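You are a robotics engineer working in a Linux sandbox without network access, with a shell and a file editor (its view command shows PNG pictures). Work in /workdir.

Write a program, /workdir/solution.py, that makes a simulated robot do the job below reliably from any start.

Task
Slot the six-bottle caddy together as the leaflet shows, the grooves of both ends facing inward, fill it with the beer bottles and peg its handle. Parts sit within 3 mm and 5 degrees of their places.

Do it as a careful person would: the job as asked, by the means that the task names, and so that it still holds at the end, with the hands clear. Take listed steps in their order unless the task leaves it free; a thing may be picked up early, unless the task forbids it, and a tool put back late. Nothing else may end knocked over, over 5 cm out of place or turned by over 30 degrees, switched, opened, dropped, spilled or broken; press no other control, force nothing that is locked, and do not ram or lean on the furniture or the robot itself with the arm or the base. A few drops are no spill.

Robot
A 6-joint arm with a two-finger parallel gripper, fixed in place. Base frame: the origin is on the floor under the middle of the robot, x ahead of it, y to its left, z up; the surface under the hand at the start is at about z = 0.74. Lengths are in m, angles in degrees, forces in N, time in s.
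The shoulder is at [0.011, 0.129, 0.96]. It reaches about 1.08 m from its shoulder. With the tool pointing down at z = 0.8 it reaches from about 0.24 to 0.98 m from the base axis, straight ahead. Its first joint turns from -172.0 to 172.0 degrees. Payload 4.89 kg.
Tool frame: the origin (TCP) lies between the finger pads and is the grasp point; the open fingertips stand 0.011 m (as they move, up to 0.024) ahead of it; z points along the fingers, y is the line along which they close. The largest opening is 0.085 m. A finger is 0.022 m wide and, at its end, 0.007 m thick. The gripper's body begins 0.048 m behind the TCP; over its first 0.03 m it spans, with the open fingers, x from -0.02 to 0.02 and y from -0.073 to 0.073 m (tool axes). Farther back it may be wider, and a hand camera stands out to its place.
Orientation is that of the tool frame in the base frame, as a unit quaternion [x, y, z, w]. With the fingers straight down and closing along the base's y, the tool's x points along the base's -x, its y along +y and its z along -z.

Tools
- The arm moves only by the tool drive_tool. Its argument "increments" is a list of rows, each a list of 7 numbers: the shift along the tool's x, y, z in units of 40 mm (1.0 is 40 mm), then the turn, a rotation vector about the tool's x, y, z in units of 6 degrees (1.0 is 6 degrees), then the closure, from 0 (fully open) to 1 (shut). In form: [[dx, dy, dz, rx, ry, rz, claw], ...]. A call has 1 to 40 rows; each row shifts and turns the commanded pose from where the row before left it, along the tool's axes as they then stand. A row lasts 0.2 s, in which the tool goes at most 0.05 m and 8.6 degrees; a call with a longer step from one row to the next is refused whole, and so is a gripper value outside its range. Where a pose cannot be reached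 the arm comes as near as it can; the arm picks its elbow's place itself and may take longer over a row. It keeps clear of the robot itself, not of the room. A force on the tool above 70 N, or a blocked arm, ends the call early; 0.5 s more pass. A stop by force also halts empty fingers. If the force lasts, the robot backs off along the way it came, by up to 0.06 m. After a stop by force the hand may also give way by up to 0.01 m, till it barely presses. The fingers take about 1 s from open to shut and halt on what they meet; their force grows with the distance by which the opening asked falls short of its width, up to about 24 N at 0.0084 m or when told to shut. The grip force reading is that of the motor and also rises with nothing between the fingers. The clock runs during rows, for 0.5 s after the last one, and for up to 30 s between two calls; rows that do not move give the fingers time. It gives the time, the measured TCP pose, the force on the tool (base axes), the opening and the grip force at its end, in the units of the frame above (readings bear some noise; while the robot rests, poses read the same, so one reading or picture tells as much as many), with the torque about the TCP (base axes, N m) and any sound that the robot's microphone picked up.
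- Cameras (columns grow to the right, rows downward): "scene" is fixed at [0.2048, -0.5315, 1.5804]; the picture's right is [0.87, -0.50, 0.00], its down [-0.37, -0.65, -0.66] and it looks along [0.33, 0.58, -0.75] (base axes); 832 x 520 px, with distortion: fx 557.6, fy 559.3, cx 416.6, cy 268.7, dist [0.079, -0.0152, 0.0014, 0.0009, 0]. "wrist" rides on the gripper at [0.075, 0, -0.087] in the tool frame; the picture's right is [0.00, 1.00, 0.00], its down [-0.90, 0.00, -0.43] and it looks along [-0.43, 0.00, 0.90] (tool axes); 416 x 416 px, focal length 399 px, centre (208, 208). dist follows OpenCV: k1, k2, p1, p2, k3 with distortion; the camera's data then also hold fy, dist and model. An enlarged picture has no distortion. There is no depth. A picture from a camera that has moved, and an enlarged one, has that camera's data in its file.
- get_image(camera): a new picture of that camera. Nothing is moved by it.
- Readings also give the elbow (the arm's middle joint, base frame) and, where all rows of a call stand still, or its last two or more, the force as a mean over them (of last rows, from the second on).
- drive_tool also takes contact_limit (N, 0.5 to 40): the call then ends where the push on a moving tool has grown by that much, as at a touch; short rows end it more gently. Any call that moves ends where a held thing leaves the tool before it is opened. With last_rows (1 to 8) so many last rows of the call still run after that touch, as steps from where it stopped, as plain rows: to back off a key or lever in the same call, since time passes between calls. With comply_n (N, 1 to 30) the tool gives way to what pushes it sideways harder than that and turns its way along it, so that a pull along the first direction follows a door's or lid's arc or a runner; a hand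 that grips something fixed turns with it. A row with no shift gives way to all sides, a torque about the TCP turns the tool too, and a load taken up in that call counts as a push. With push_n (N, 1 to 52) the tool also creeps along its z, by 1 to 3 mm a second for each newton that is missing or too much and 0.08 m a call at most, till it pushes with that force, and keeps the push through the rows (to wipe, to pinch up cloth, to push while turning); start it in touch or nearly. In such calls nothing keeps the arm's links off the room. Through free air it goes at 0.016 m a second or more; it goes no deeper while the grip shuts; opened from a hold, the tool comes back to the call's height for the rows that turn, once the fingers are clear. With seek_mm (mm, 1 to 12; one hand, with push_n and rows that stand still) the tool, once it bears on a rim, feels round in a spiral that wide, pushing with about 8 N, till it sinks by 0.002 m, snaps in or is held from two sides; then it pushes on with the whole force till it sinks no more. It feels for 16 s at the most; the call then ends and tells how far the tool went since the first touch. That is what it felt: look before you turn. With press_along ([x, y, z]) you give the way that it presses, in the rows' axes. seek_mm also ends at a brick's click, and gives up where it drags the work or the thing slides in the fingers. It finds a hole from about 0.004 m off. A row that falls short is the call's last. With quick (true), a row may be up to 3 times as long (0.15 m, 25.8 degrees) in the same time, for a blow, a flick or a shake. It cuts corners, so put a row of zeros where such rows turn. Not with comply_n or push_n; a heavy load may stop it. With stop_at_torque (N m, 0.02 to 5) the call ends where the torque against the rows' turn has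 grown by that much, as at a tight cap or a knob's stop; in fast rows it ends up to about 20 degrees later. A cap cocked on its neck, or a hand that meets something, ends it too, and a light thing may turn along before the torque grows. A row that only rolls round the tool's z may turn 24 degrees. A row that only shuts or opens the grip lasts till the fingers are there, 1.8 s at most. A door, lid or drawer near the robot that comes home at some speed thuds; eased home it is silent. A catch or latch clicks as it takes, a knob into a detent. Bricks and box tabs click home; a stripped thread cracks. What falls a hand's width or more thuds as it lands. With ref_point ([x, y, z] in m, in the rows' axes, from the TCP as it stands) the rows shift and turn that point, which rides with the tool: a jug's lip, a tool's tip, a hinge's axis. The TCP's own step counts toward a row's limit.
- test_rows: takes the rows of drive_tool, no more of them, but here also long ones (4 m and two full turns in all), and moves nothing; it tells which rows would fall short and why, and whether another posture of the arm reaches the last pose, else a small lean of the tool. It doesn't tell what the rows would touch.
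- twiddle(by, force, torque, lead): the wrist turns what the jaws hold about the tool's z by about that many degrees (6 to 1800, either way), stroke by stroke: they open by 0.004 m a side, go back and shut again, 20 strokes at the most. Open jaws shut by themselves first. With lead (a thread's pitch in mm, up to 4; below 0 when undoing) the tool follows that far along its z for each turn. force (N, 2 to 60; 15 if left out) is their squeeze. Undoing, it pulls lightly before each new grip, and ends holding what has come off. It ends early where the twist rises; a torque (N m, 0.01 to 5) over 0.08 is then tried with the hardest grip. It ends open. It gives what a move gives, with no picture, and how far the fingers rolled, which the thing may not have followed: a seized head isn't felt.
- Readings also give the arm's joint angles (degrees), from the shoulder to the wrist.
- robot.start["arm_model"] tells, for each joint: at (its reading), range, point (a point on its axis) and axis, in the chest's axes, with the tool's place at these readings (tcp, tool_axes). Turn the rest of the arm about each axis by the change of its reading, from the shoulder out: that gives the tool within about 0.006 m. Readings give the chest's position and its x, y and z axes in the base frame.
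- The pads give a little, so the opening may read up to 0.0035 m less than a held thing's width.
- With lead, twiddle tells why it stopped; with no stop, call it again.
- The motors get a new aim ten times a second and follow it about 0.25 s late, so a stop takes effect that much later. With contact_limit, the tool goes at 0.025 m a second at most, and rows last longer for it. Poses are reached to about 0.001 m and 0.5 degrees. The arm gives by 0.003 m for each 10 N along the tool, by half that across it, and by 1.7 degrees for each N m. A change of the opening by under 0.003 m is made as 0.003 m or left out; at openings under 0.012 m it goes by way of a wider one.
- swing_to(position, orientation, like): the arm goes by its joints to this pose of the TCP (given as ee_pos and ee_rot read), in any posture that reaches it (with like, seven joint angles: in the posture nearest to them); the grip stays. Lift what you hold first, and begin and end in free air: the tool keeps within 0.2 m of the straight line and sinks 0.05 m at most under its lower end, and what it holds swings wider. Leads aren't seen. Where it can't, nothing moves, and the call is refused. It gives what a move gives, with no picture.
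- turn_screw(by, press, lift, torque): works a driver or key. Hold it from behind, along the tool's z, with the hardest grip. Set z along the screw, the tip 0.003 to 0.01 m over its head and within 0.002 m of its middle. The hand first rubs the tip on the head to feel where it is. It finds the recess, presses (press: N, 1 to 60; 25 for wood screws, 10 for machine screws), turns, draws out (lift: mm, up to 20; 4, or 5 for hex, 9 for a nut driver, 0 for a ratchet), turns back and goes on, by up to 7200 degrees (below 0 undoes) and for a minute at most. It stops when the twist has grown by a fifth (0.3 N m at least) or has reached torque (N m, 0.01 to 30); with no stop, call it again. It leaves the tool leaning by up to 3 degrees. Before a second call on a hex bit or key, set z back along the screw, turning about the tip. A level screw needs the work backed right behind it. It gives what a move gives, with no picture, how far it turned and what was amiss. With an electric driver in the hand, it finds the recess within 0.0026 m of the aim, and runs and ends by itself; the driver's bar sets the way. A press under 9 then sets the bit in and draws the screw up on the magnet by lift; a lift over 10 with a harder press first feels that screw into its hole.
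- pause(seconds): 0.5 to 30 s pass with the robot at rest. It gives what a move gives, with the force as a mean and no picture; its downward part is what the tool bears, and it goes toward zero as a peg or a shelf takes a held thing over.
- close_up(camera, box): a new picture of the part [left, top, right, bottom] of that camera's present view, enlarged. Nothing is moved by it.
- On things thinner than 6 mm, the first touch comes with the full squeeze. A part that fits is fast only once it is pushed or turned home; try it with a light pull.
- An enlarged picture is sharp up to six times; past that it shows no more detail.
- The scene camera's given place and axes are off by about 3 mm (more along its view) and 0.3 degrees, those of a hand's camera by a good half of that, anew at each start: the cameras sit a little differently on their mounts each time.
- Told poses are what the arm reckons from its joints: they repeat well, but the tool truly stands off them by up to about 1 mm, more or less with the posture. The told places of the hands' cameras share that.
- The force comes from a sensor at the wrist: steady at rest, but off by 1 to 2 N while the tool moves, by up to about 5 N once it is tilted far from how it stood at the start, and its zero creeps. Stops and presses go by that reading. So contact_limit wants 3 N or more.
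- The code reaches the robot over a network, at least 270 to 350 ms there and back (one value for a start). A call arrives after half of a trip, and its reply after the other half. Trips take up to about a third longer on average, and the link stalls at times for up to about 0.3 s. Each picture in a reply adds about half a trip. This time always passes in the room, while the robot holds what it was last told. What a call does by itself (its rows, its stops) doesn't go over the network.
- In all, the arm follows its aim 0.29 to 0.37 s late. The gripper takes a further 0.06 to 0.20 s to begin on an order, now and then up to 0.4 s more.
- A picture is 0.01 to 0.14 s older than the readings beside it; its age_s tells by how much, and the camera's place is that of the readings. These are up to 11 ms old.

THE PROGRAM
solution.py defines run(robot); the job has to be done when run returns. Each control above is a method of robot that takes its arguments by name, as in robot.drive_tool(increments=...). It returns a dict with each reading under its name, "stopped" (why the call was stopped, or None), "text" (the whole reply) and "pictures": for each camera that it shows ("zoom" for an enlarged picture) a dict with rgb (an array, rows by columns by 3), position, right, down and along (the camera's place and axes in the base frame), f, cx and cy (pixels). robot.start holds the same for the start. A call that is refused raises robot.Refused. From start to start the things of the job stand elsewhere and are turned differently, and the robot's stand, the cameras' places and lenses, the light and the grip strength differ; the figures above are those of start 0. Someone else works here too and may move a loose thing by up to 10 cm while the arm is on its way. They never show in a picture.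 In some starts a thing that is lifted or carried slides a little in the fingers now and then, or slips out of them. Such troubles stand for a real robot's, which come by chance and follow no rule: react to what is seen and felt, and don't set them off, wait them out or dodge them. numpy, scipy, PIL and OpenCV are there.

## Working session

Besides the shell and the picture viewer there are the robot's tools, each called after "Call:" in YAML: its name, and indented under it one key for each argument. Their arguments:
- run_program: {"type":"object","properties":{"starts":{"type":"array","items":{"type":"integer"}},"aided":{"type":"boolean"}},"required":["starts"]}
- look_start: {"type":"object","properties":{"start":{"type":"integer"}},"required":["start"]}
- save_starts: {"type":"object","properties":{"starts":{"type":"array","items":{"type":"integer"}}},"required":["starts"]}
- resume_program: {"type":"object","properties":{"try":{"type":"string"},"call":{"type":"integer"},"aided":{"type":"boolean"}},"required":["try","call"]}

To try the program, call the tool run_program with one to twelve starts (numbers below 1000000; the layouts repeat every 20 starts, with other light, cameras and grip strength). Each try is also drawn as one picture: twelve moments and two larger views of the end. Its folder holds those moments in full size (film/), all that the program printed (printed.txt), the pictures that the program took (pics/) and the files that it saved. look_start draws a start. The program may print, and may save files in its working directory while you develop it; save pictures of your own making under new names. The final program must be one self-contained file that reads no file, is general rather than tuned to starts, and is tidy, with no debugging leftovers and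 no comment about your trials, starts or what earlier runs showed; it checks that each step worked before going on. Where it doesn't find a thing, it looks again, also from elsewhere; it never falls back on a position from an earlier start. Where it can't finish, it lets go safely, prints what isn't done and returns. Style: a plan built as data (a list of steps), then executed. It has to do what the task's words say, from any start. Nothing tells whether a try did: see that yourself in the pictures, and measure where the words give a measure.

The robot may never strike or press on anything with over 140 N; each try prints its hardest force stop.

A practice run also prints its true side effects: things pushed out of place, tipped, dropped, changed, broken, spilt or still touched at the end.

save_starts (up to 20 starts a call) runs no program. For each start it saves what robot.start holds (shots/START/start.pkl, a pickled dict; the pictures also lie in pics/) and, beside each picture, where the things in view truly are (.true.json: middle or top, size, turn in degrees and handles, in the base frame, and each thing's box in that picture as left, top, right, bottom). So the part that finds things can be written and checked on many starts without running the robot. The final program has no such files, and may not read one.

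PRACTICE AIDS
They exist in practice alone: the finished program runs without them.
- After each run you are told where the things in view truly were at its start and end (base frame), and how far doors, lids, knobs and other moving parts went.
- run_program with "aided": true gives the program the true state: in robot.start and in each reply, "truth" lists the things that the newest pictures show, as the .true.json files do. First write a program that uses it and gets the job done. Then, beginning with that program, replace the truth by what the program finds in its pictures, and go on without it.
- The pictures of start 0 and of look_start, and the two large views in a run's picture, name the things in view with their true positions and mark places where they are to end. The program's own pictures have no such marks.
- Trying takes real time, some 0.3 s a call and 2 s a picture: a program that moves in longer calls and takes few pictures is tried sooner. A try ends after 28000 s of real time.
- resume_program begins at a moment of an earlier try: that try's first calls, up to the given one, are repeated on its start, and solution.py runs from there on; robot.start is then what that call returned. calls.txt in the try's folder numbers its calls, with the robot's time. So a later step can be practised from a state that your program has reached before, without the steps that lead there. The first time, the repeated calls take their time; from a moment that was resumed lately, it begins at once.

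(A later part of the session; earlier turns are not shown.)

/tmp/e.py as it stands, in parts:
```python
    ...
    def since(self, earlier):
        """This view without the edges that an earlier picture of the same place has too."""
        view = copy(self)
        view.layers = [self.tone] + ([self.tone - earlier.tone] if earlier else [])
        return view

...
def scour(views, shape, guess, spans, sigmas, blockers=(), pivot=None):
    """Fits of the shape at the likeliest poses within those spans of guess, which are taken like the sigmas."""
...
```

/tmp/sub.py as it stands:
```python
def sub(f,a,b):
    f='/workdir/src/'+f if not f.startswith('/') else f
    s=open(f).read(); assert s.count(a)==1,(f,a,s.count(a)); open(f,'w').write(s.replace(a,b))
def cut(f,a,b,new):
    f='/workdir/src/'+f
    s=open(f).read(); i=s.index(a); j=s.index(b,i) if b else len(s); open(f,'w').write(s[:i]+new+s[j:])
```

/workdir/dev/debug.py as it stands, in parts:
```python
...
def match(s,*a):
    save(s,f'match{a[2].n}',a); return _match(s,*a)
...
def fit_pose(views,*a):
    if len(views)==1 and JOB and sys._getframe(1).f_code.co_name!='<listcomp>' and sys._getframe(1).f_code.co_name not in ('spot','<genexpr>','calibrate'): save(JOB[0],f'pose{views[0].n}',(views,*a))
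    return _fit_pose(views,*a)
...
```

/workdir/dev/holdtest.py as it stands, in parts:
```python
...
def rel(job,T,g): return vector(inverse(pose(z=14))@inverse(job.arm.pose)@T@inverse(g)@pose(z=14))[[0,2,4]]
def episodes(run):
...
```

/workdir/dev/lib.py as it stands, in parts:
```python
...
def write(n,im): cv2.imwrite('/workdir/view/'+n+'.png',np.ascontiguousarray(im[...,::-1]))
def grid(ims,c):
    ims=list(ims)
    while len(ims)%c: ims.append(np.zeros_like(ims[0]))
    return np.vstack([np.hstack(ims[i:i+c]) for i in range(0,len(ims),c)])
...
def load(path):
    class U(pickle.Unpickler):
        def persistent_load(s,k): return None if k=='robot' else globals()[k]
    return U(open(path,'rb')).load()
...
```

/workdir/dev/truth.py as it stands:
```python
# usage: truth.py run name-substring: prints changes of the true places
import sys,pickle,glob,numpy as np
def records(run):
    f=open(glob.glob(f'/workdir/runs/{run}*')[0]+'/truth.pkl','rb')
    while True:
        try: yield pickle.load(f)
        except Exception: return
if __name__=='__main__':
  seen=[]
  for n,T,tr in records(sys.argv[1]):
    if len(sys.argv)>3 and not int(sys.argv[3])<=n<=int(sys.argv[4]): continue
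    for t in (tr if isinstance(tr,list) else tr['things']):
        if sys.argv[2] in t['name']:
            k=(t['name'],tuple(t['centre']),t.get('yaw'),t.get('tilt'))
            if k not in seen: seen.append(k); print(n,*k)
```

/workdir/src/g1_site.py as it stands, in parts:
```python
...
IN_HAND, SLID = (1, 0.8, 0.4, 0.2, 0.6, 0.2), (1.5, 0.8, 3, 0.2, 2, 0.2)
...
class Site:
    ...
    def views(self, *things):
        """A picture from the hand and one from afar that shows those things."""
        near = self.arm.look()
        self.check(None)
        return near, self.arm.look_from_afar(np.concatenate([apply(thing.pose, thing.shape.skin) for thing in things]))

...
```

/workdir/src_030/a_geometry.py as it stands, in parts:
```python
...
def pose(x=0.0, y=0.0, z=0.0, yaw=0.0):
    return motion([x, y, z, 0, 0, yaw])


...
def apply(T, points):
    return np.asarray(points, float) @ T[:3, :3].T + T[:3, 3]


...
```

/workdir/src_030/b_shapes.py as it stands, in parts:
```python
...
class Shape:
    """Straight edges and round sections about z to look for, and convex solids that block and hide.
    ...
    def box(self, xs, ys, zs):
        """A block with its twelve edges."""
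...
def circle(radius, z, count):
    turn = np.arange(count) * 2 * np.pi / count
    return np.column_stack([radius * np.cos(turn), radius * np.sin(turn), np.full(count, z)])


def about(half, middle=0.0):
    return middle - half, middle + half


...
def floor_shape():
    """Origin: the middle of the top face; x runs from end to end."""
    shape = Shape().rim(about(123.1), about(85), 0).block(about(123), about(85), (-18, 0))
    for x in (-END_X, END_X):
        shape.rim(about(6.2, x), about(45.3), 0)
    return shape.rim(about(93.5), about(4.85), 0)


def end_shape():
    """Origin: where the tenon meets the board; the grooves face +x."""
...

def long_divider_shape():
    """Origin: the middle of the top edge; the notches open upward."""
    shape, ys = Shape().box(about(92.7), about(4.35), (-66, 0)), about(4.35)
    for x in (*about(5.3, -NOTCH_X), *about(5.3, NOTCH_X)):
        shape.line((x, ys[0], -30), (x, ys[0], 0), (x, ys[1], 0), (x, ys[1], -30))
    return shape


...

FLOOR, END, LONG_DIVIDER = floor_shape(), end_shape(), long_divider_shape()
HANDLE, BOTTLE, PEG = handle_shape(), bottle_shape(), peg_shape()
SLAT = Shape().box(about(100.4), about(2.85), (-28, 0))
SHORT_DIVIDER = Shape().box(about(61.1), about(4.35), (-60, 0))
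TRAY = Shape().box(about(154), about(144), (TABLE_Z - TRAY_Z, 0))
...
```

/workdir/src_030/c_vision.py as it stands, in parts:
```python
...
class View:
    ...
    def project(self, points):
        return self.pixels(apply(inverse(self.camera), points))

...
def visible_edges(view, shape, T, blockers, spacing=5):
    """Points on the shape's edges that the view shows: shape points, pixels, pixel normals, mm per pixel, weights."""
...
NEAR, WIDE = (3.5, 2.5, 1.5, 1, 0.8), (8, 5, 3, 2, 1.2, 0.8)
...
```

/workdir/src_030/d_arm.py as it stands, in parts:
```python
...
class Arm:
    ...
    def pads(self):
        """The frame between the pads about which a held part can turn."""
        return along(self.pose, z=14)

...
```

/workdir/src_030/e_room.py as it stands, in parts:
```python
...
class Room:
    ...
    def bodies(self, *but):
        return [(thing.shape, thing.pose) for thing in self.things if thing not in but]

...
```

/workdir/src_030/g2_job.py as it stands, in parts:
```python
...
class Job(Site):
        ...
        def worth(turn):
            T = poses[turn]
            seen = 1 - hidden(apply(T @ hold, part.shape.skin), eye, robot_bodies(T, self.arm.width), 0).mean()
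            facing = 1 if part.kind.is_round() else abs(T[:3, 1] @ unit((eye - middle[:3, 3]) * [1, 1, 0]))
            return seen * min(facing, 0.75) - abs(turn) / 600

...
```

View /workdir/view/p.png

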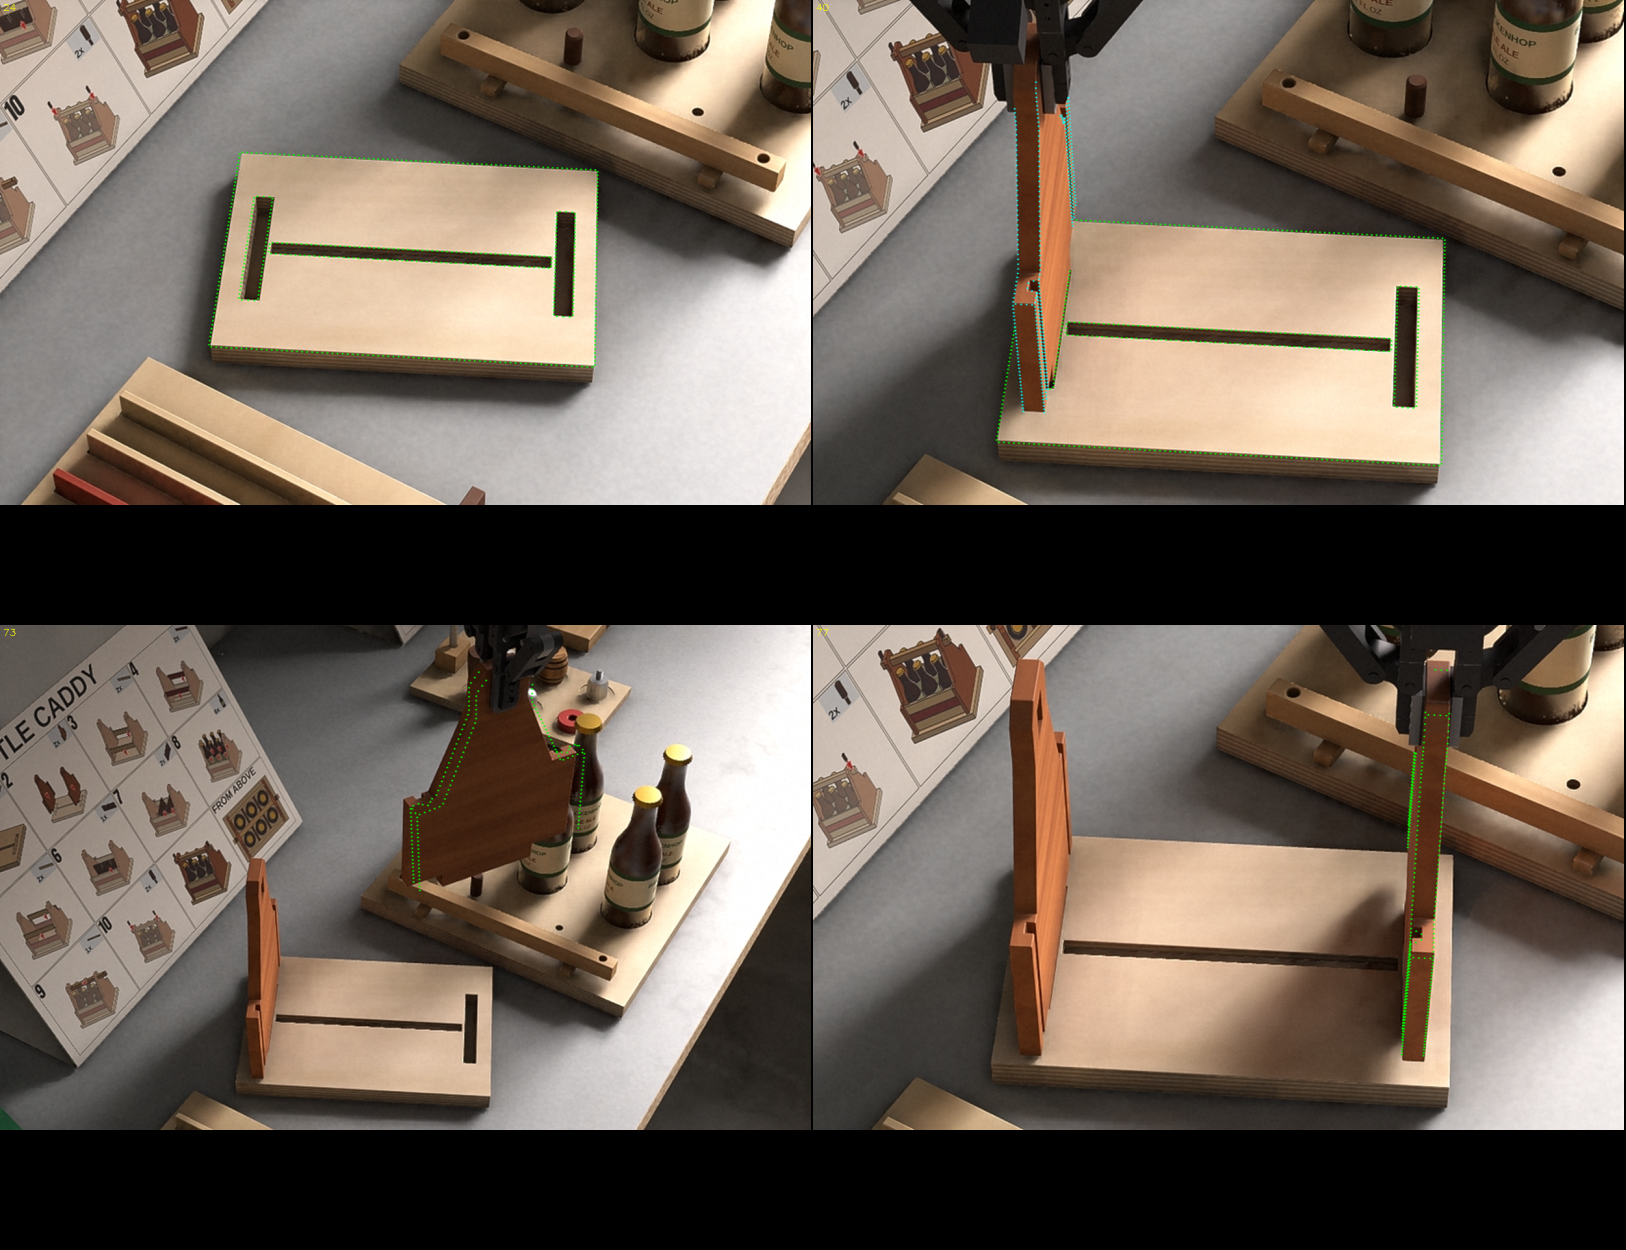

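```bash
cd /workdir; cat /tmp/h1.txt /tmp/h2.txt | grep -E "^(42 (98|102|156|160|1[01][0-9]) |49 (12[0-9]|13[0-9]) |46 (32[0-9]|33[0-9]|35[0-9]|36[0-9]) |48 (178|182) )" | sed -E 's/ +/ /g; s/\[ /[/g; s/ [0-9.]+s$//'; cat > dev/hv.py <<'E'
exec(open('/workdir/dev/holdtest.py').read().split("if __name__")[0])
want=[int(a) for a in sys.argv[2:]]; ims=[]
for n,k,job,base,loose,near,far in episodes(sys.argv[1]):
    if n not in want: continue
    job.match(base,loose,near,far); part,pads=job.load[0],job.arm.pads(); views=near,far.since(job.backdrop); others=job.room.bodies(part)
    fits=scour(views,part.shape,part.pose,(5,0,16,0,20,0),SLID,others,pads)
    for f in fits: print(n,rel(job,f.pose,job.gripped),f.agreed.round(),f.shown)
    best=max(fits,key=lambda f:f.agreed.sum())
    for v in views:
        px=v.project(apply(part.pose,part.shape.skin)); px=np.clip(px,0,v.size); lo,hi=px.min(0),px.max(0); side=(hi-lo).max()*1.15; c=(lo+hi)/2; k=700/side
        M=np.array([[k,0,350-k*(c[0]-.5)-.5],[0,k,350-k*(c[1]-.5)-.5]]); im=cv2.warpAffine(v.rgb,M,(700,700),flags=cv2.INTER_CUBIC)
        for p in visible_edges(v,part.shape,best.pose,others)[1]:
            q=(p-c)*k+350-.5; cv2.circle(im,(int(q[0]*16),int(q[1]*16)),16,(0,255,0),-1,cv2.LINE_AA,4)
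        ims.append(im)
write('p',grid(ims,2))
E
python3 dev/hv.py 030_start42 156 160
```

```text
42 98 1 maple now [0.06 -0.01 -0.11] 0.93 0.97/112 best [0.02 -0.03 -0.11] 0.93 0.97 gain 1 trav 0.1
42 102 2 maple now [0.69 -0.01 -0.13] 0.94 0.88/92 best [-1.2 0.18 -0.23] 0.96 0.95 gain 8 trav 2.0
42 156 1 red s now [0.06 0.06 0.12] 0.95 0.94/112 best [-1.11 0.1 0.1 ] 0.96 0.97 gain 3 trav 1.2
42 160 2 red s now [0.31 0.12 0.28] 0.91 0.75/88 best [-1.16 0.24 0.26] 0.94 0.96 gain 19 trav 1.5
46 327 1 short now [-0.54 0.05 0.08] 0.77 0.68/85 best [-2.03 -0.34 0.36] 0.94 0.88 gain 17 trav 1.6
46 331 2 short now [-2.09 -0.27 0.19] 0.95 0.59/75 best [-1.13 0.69 -0.42] 0.95 0.75 gain 14 trav 1.9
46 337 3 short now [-2.95 -0.31 0.11] 0.95 0.84/37 best [-0.6 0.05 -1.01] 0.94 0.63 gain -9 trav 2.7
46 357 1 short now [-0.46 0.14 -0.25] 0.89 0.49/98 best [-2.32 0.58 -0.15] 0.89 0.76 gain 26 trav 2.0
46 361 2 short now [-2.16 0.62 -0.19] 0.95 0.46/67 best [-0.78 1.04 -0.39] 0.94 0.59 gain 9 trav 1.5
46 367 3 short now [-2.41 0.66 -0.28] 0.95 0.19/23 best [0.14 0.78 -1.64] 0.93 0.51 gain 8 trav 3.1
48 178 1 red s now [0.02 0.01 -0.03] 0.97 0.84/119 best [-1.49 0.08 -0.03] 0.95 0.93 gain 10 trav 1.5
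48 182 2 red s now [-1.45 0.07 0.04] 0.95 0.95/115 best [-1.49 0.13 0.13] 0.95 0.96 gain 1 trav 0.3
49 123 1 maple now [-0.13 -0.09 0.06] 0.96 0.74/127 best [-0.19 -0.23 0.19] 0.96 0.72 gain -4 trav 0.3
49 127 2 maple now [-0.07 -0.1 -0.05] 0.96 0.75/80 best [-1.83 0.07 -0.79] 0.96 0.95 gain 17 trav 2.5
156 [-1.1   0.09  0.1 ] [ 77. 111.] [ 77. 112.]
160 [-1.15  0.13  0.24] [73. 87.] [78. 88.]
```

View /workdir/view/p.png

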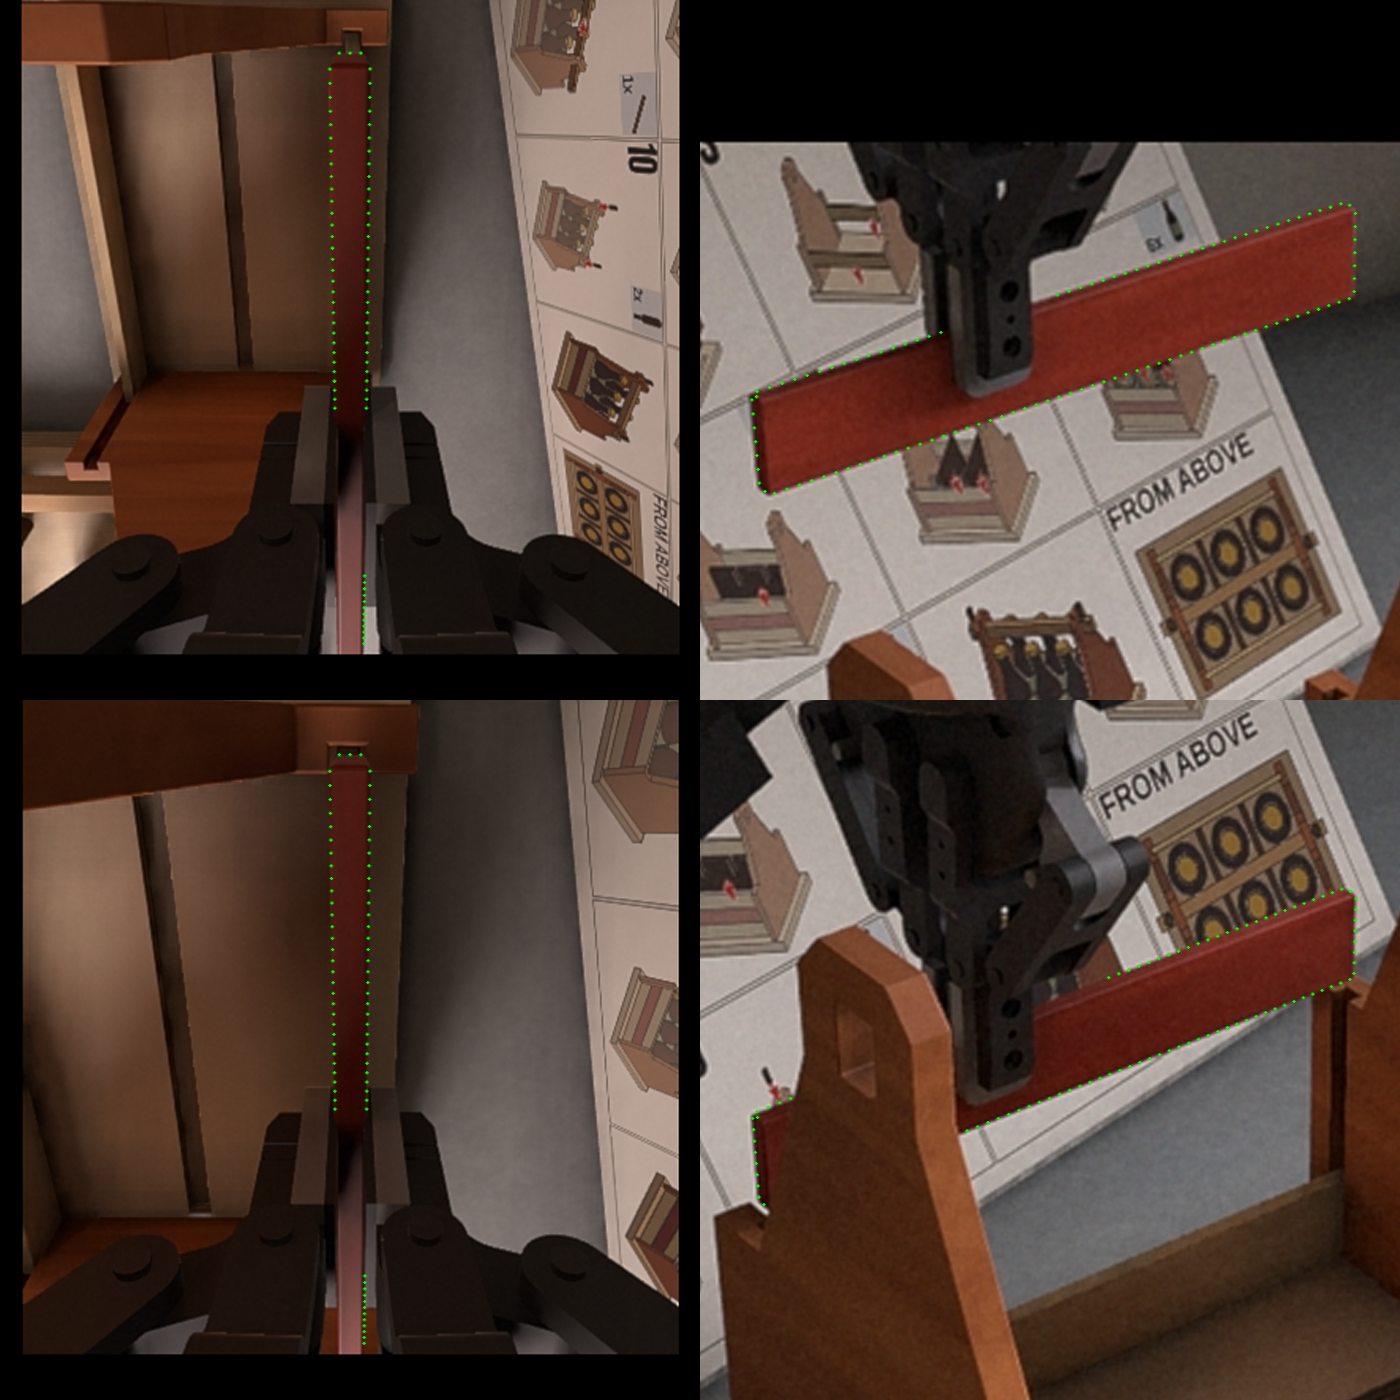

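```bash
cd /workdir; cat > /tmp/t2.py <<'E'
exec(open('/workdir/dev/holdtest.py').read().split("if __name__")[0])
ims=[]
for run,want in (('030_start42',(98,102,156,160)),('030_start49',(123,127)),('030_start47',(91,150,154,192)),('030_start48',(178,182))):
  for n,k,job,base,loose,near,far in episodes(run):
    if n>max(want): break
    if n not in want: continue
    job.match(base,loose,near,far); part,pads=job.load[0],job.arm.pads(); views=near,far.since(job.backdrop); others=job.room.bodies(part)
    fits=scour(views[1:],part.shape,part.pose,(5,0,16,0,20,0),(1.5,.01,3,.01,2,.01),others,pads)
    best=max(fits,key=lambda f:f.agreed.sum()); print(run,n,rel(job,best.pose,job.gripped),rel(job,part.pose,job.gripped),apply(inverse(best.pose),near.camera[:3,3]))
    sx=np.sign(apply(inverse(best.pose),near.camera[:3,3])[0])
    c=near.project(apply(best.pose,[sx*100.4,0,0])); k=6
    M=np.array([[k,0,190-k*(c[0]-.5)-.5],[0,k,190-k*(c[1]-.5)-.5]]); im=cv2.warpAffine(near.rgb,M,(380,380),flags=cv2.INTER_CUBIC)
    im=np.uint8(255*(im/255.)**.7)
    for z,col in ((0,(0,255,0)),(-28,(0,255,255))):
        for y in (-2.85,2.85):
            q=(near.project(apply(best.pose,[sx*100.4,y,z]))-c)*k+190-.5; cv2.circle(im,(int(q[0]*16),int(q[1]*16)),40,col,-1,cv2.LINE_AA,4)
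    cv2.putText(im,f'{run[-2:]} {n}',(4,16),0,.5,(255,255,0)); ims.append(im)
write('p',grid(ims,4))
E
python3 /tmp/t2.py
```

```text
030_start42 98 [-0.26 -0.04 -0.06] [ 0.04  0.   -0.08] [-106.56    0.43   93.36]
030_start42 102 [-0.59 -0.01  0.04] [ 0.63  0.02 -0.02] [-107.05    0.41   93.24]
030_start42 156 [-0.69  0.09  0.1 ] [0.06 0.05 0.1 ] [-105.31    0.09   94.9 ]
030_start42 160 [-0.84  0.19  0.14] [0.31 0.05 0.18] [-105.53    0.12   94.94]
030_start49 123 [-1.46 -0.41 -0.22] [-0.12 -0.06  0.03] [-104.56    1.48   96.27]
030_start49 127 [-2.21 -0.05 -0.79] [-0.06 -0.02 -0.09] [-104.28    1.09   97.4 ]
030_start47 91 [-0.86  0.08  0.09] [-0.09  0.03  0.1 ] [-104.81   -0.35   97.06]
030_start47 150 [-1.64  0.17  0.44] [-1.5   0.14  0.4 ] [-106.8    -0.52   97.6 ]
030_start47 154 [-1.63  0.32 -0.03] [0.73 0.07 0.14] [-105.94   -0.37   98.38]
030_start47 192 [-3.59 -6.87 -0.32] [-0.01 -0.02  0.01] [-107.24   -0.81   97.58]
030_start48 178 [-1.98  0.19 -0.11] [ 0.02  0.   -0.03] [-107.15   -1.91   92.34]
030_start48 182 [-2.01  0.3  -0.08] [-1.34  0.   -0.08] [-107.22   -1.92   92.42]
```

View /workdir/view/p.png

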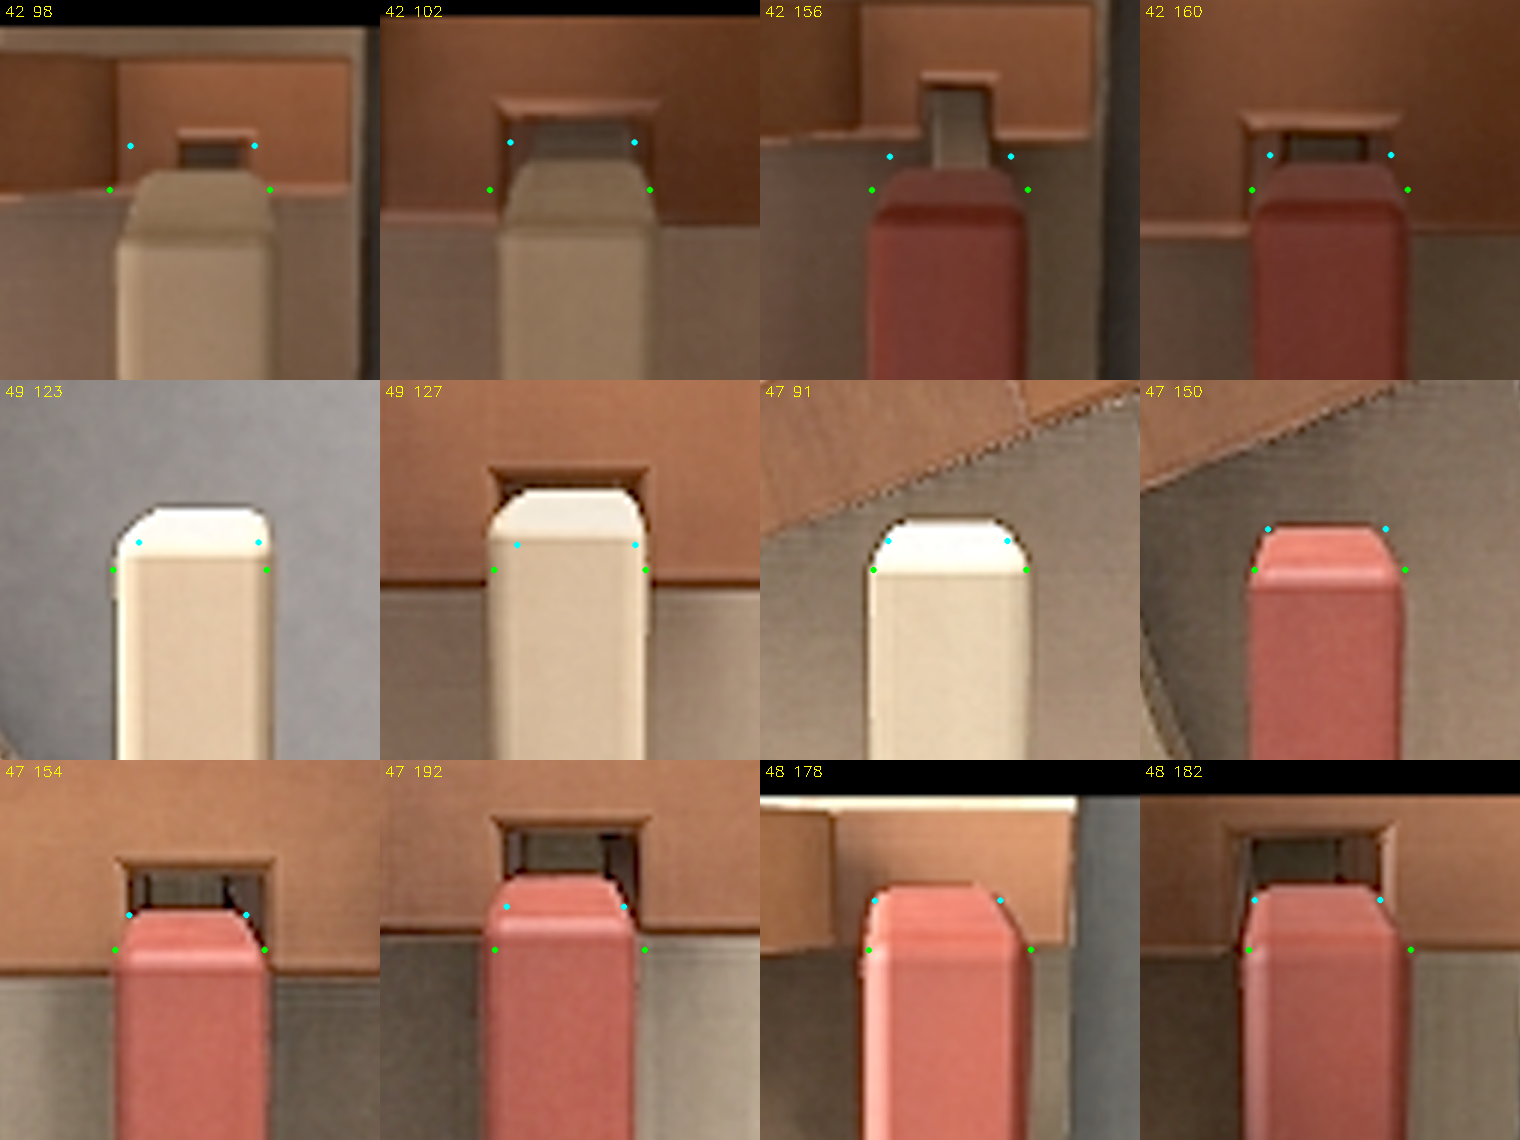

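```bash
cd /workdir; cat > /tmp/e.py <<'E'
exec(open('/tmp/sub.py').read())
sub('b_shapes.py','''def long_divider_shape():''','''def slat_shape():
    """Origin: the middle of the top edge; its rounding shows as a line just short of each end."""
    shape = Shape().box(about(100.4), about(2.85), (-28, 0))
    for x in about(99.5):
        shape.line((x, -2.2, 0), (x, 2.2, 0))
    return shape


def long_divider_shape():''')
sub('b_shapes.py','''FLOOR, END, LONG_DIVIDER = floor_shape(), end_shape(), long_divider_shape()''','''FLOOR, END, SLAT, LONG_DIVIDER = floor_shape(), end_shape(), slat_shape(), long_divider_shape()''')
sub('b_shapes.py','''SLAT = Shape().box(about(100.4), about(2.85), (-28, 0))
''','')
E
python3 /tmp/e.py
cat > /tmp/t3.py <<'E'
exec(open('/workdir/dev/holdtest.py').read().split("if __name__")[0])
IN_HAND=(float(sys.argv[1]),*IN_HAND[1:])
ims=[]
for run in sys.argv[3:]:
  line=''
  for n,k,job,base,loose,near,far in episodes('030_start'+run):
    if job.load[0].shape is not SLAT or k>2: continue
    if k==1: g=cur=job.gripped
    job.gripped=cur
    job.match(base,loose,near,far); part,pads=job.load[0],job.arm.pads(); views=near,far.since(job.backdrop); others=job.room.bodies(part)
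    now=fit_pose(views,part.shape,part.pose,IN_HAND,others,NEAR[-1:],pads)
    fits=scour(views,part.shape,part.pose,(60 if k==1 else 4,0,16,0,20,0),SLID,others,pads)
    gain=lambda f:f.agreed[1]-now.agreed[1]+(f.agreed[0]-now.agreed[0] if abs(f.shown[0]-now.shown[0])<5 else .7*min(0,f.agreed[0]-now.agreed[0]))
    best=max(fits,key=gain); T=now.pose
    if gain(best)>(0 if k==1 else 8+.08*now.shown[1]): T=best.pose
    if k==1 or T is best.pose: cur=inverse(job.arm.pose)@T
    line+=(' | %d '%n if k==1 else ' ')+'%.1f'%rel(job,T,g)[0]+'*'*(k>1 and T is best.pose)
    if k==2:
        sx=np.sign(apply(inverse(T),near.camera[:3,3])[0])
        c=near.project(apply(T,[sx*100.4,0,0])); z=4
        M=np.array([[z,0,90-z*(c[0]-.5)-.5],[0,z,90-z*(c[1]-.5)-.5]]); im=cv2.warpAffine(near.rgb,M,(180,160),flags=cv2.INTER_CUBIC)
        im=np.uint8(255*(im/255.)**.7)
        for p in visible_edges(near,SLAT,T,[])[1]:
            q=(p-c)*z+90-.5; cv2.circle(im,(int(q[0]*16),int(q[1]*16)),20,(0,255,0),-1,cv2.LINE_AA,4)
        cv2.putText(im,f'{run} {n}',(4,12),0,.4,(0,255,255)); ims.append(im)
  print(run,line)
write(sys.argv[2],grid(ims,9))
E
export OMP_NUM_THREADS=1 OPENBLAS_NUM_THREADS=1; python3 /tmp/t3.py 1 a 40 41 42 43 44 45 & python3 /tmp/t3.py 1 b 46 47 48 49 53 57; wait; python3 -c "
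import cv2,numpy as np
cv2.imwrite('view/p.png',np.vstack([cv2.imread('view/a.png'),cv2.imread('view/b.png')]))"
```

```text
46  | 89 0.4 0.4 | 117 -0.1 0.0 | 143 0.3 0.3 | 177 -1.2 0.2 | 208 -0.1 -0.1 | 242 -0.2 -0.2
47  | 91 -0.1 -0.1 | 122 0.0 0.0 | 150 -1.5 -1.4 | 188 -1.5 -1.6
48  | 94 0.1 0.1 | 128 -0.1 -0.1 | 153 -0.2 -0.2 | 178 -1.4 -1.4 | 209 -0.2 -0.2 | 248 0.1 0.1
49  | 84 0.1 0.1 | 123 -0.1 -0.1 | 156 -1.8 -1.8 | 190 -1.8 -1.7 | 220 0.0 0.1 | 245 -0.1 -0.1
53  | 124 -0.1 -0.3 | 149 0.3 -0.0* | 177 -0.8 -0.0 | 204 0.0 0.0 | 227 -1.4 -1.1 | 267 -0.7 -0.4
57  | 89 -0.2 -0.1 | 115 -0.2 -0.2 | 141 -0.1 -0.1 | 170 0.2 0.2 | 202 0.1 0.1 | 232 -0.1 -0.2
40  | 239 -0.4 -0.4 | 263 -0.0 -0.1 | 317 -1.0 -1.1 | 343 0.1 0.1 | 373 0.1 0.0 | 403 -0.0 -0.1
41  | 92 -0.4 -0.3 | 121 -0.2 -0.2 | 147 -0.1 -0.1 | 184 1.1 1.1 | 210 -0.0 -0.0 | 234 -0.4 -0.4
42  | 98 -0.5 -1.3 | 124 -0.3 0.0 | 156 -0.2 -0.2 | 191 -1.0 -1.0* | 243 -6.0 -5.9 | 273 -0.2 0.0
43  | 93 0.1 0.1 | 118 0.0 0.0 | 145 -0.1 -0.1 | 172 -1.2 -1.2 | 194 0.1 0.0 | 223 -0.2 -0.2
44  | 87 0.1 0.2 | 113 -0.9 0.1 | 139 0.1 0.1 | 165 0.3 0.3 | 193 -0.1 0.8 | 216 -0.2 -0.0
45  | 88 -0.4 -0.5 | 119 -0.1 -0.0 | 147 -0.9 -1.0 | 170 -1.3 -1.3 | 202 -0.4 -0.4 | 238 -1.0 -1.0
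```

View /workdir/view/p.png

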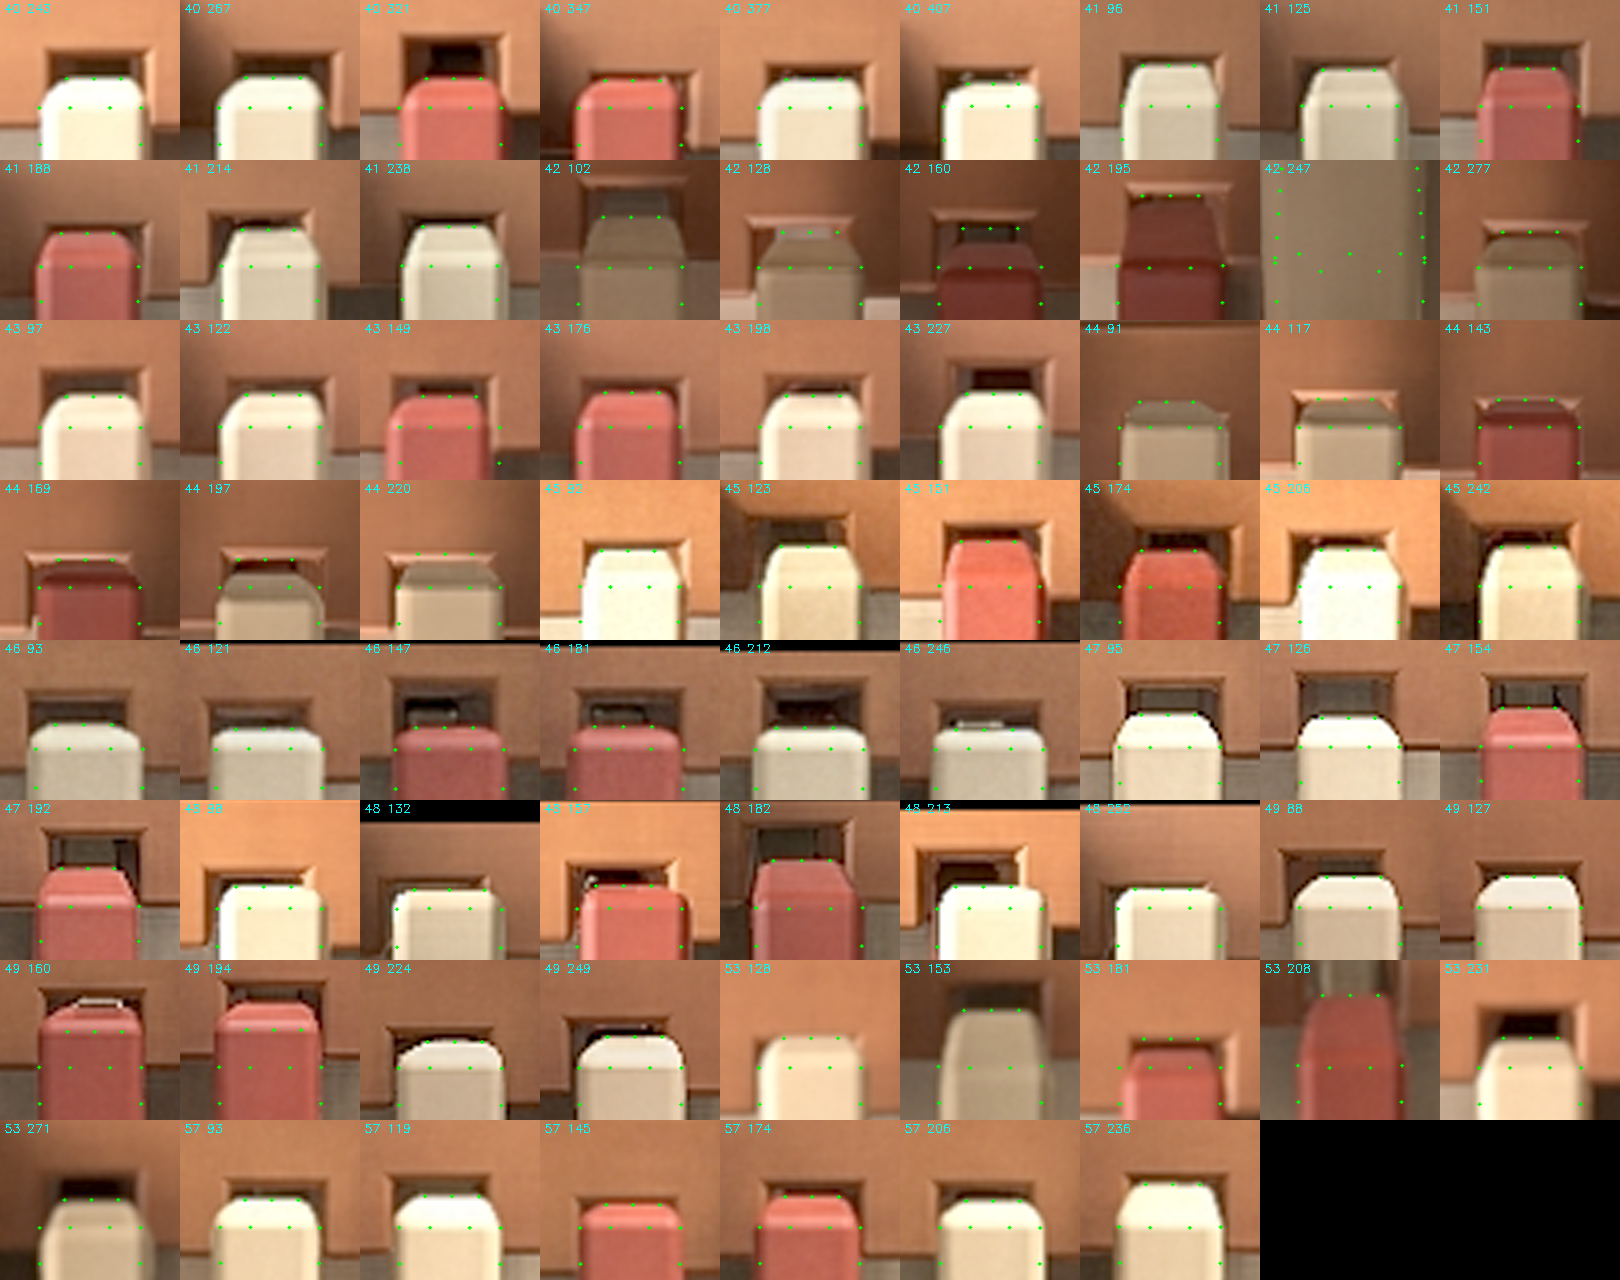

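```bash
cd /workdir; python3 - <<'E'
exec(open('/tmp/sub.py').read())
sub('/tmp/t3.py',"gain=lambda f:f.agreed[1]-now.agreed[1]+(f.agreed[0]-now.agreed[0] if abs(f.shown[0]-now.shown[0])<5 else .7*min(0,f.agreed[0]-now.agreed[0]))","worth=lambda f:f.agreed[1]-3*(f.shown[0]-f.agreed[0]); gain=lambda f:worth(f)-worth(now)")
sub('/tmp/t3.py',"    best=max(fits,key=gain); T=now.pose","    best=max(fits,key=gain); best=max([best]+[fit_pose(views,part.shape,pads@pose(x)@inverse(pads)@best.pose,SLID,others,NEAR[2:],pads) for x in (-1.8,1.8) if k==1],key=gain); T=now.pose")
E
export OMP_NUM_THREADS=1 OPENBLAS_NUM_THREADS=1; python3 /tmp/t3.py .3 a 40 41 42 43 44 45 & python3 /tmp/t3.py .3 b 46 47 48 49 53 57; wait
```

```text
46  | 89 0.4 0.4 | 117 -0.1 0.0 | 143 -1.0 0.3 | 177 -1.2 0.1 | 208 -0.1 -0.1 | 242 -1.4 -0.2
47  | 91 -0.1 -0.1 | 122 0.0 0.0 | 150 -1.5 -1.4 | 188 -1.5 -1.6
48  | 94 0.1 0.1 | 128 -0.1 -0.1 | 153 -0.2 -0.2 | 178 -1.4 -1.4 | 209 -0.2 -0.2 | 248 0.1 0.1
49  | 84 0.1 0.1 | 123 -0.1 -0.1 | 156 -1.8 -1.8 | 190 -1.8 -1.7 | 220 0.0 0.1 | 245 -0.1 -0.1
53  | 124 -0.1 -0.3 | 149 -1.4 -0.0* | 177 -0.8 -0.0 | 204 0.0 0.0 | 227 -1.4 -1.1 | 267 -2.5 -0.9
57  | 89 -0.2 -0.1 | 115 -0.2 -0.2 | 141 -0.1 -0.1 | 170 0.2 0.2 | 202 0.1 0.1 | 232 -0.1 -0.2
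40  | 239 -0.4 -0.4 | 263 -0.0 -0.1 | 317 -1.0 -1.1 | 343 0.1 0.1 | 373 0.1 0.0 | 403 -0.0 -0.1
41  | 92 -0.4 -0.3 | 121 -0.1 -0.2 | 147 -0.1 -0.1 | 184 1.1 1.1 | 210 -0.0 -0.1 | 234 -0.4 -0.4
42  | 98 -1.2 -1.3 | 124 -0.3 -0.0 | 156 -1.1 -0.3 | 191 -1.0 -1.0* | 243 -6.0 -6.0 | 273 -0.1 0.1
43  | 93 0.1 0.1 | 118 0.1 0.1 | 145 -0.1 -0.1 | 172 -1.2 -1.2 | 194 0.1 0.0 | 223 -0.1 -0.2
44  | 87 0.1 0.2 | 113 -0.9 0.1 | 139 0.1 0.1 | 165 0.3 0.3 | 193 -0.1 0.8 | 216 -0.2 -0.0
45  | 88 -0.4 -0.5 | 119 -0.1 -0.0 | 147 -0.9 -1.0 | 170 -1.3 -1.3 | 202 -0.4 -0.4 | 238 -1.0 -1.0
```

```bash
cd /workdir; python3 dev/truth.py 030_start42 slat 205 250 | tail -8; sed -i 's/(5,0,16,0,20,0)/eval(os.environ.get("SP","(5,0,16,0,20,0)"))/; 1a import os' dev/hv.py; SP="(70,0,25,0,25,0)" python3 dev/hv.py 030_start42 243
```

```text
214 maple slat (0.65, 0.321, 0.765) -6.0 0
214 red slat (0.772, 0.082, 0.8) -87.0 0
214 red slat (0.641, 0.077, 0.8) -88.0 0
214 maple slat (0.646, 0.288, 0.765) -6.0 0
214 maple slat (0.641, 0.076, 0.772) -87.0 0
225 maple slat (0.598, 0.329, 0.796) -7.0 19
243 maple slat (0.77, 0.134, 1.02) -87.0 15
247 maple slat (0.769, 0.135, 0.892) -87.0 15
243 [ 22.12 -24.82  15.34] [77. 75.] [77. 98.]
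243 [ 26.01 -25.86  15.36] [77. 72.] [77. 98.]
243 [ 24.22 -25.35  15.37] [76. 72.] [77. 99.]
243 [  5.38 -20.22  15.14] [84. 64.] [90. 97.]
```

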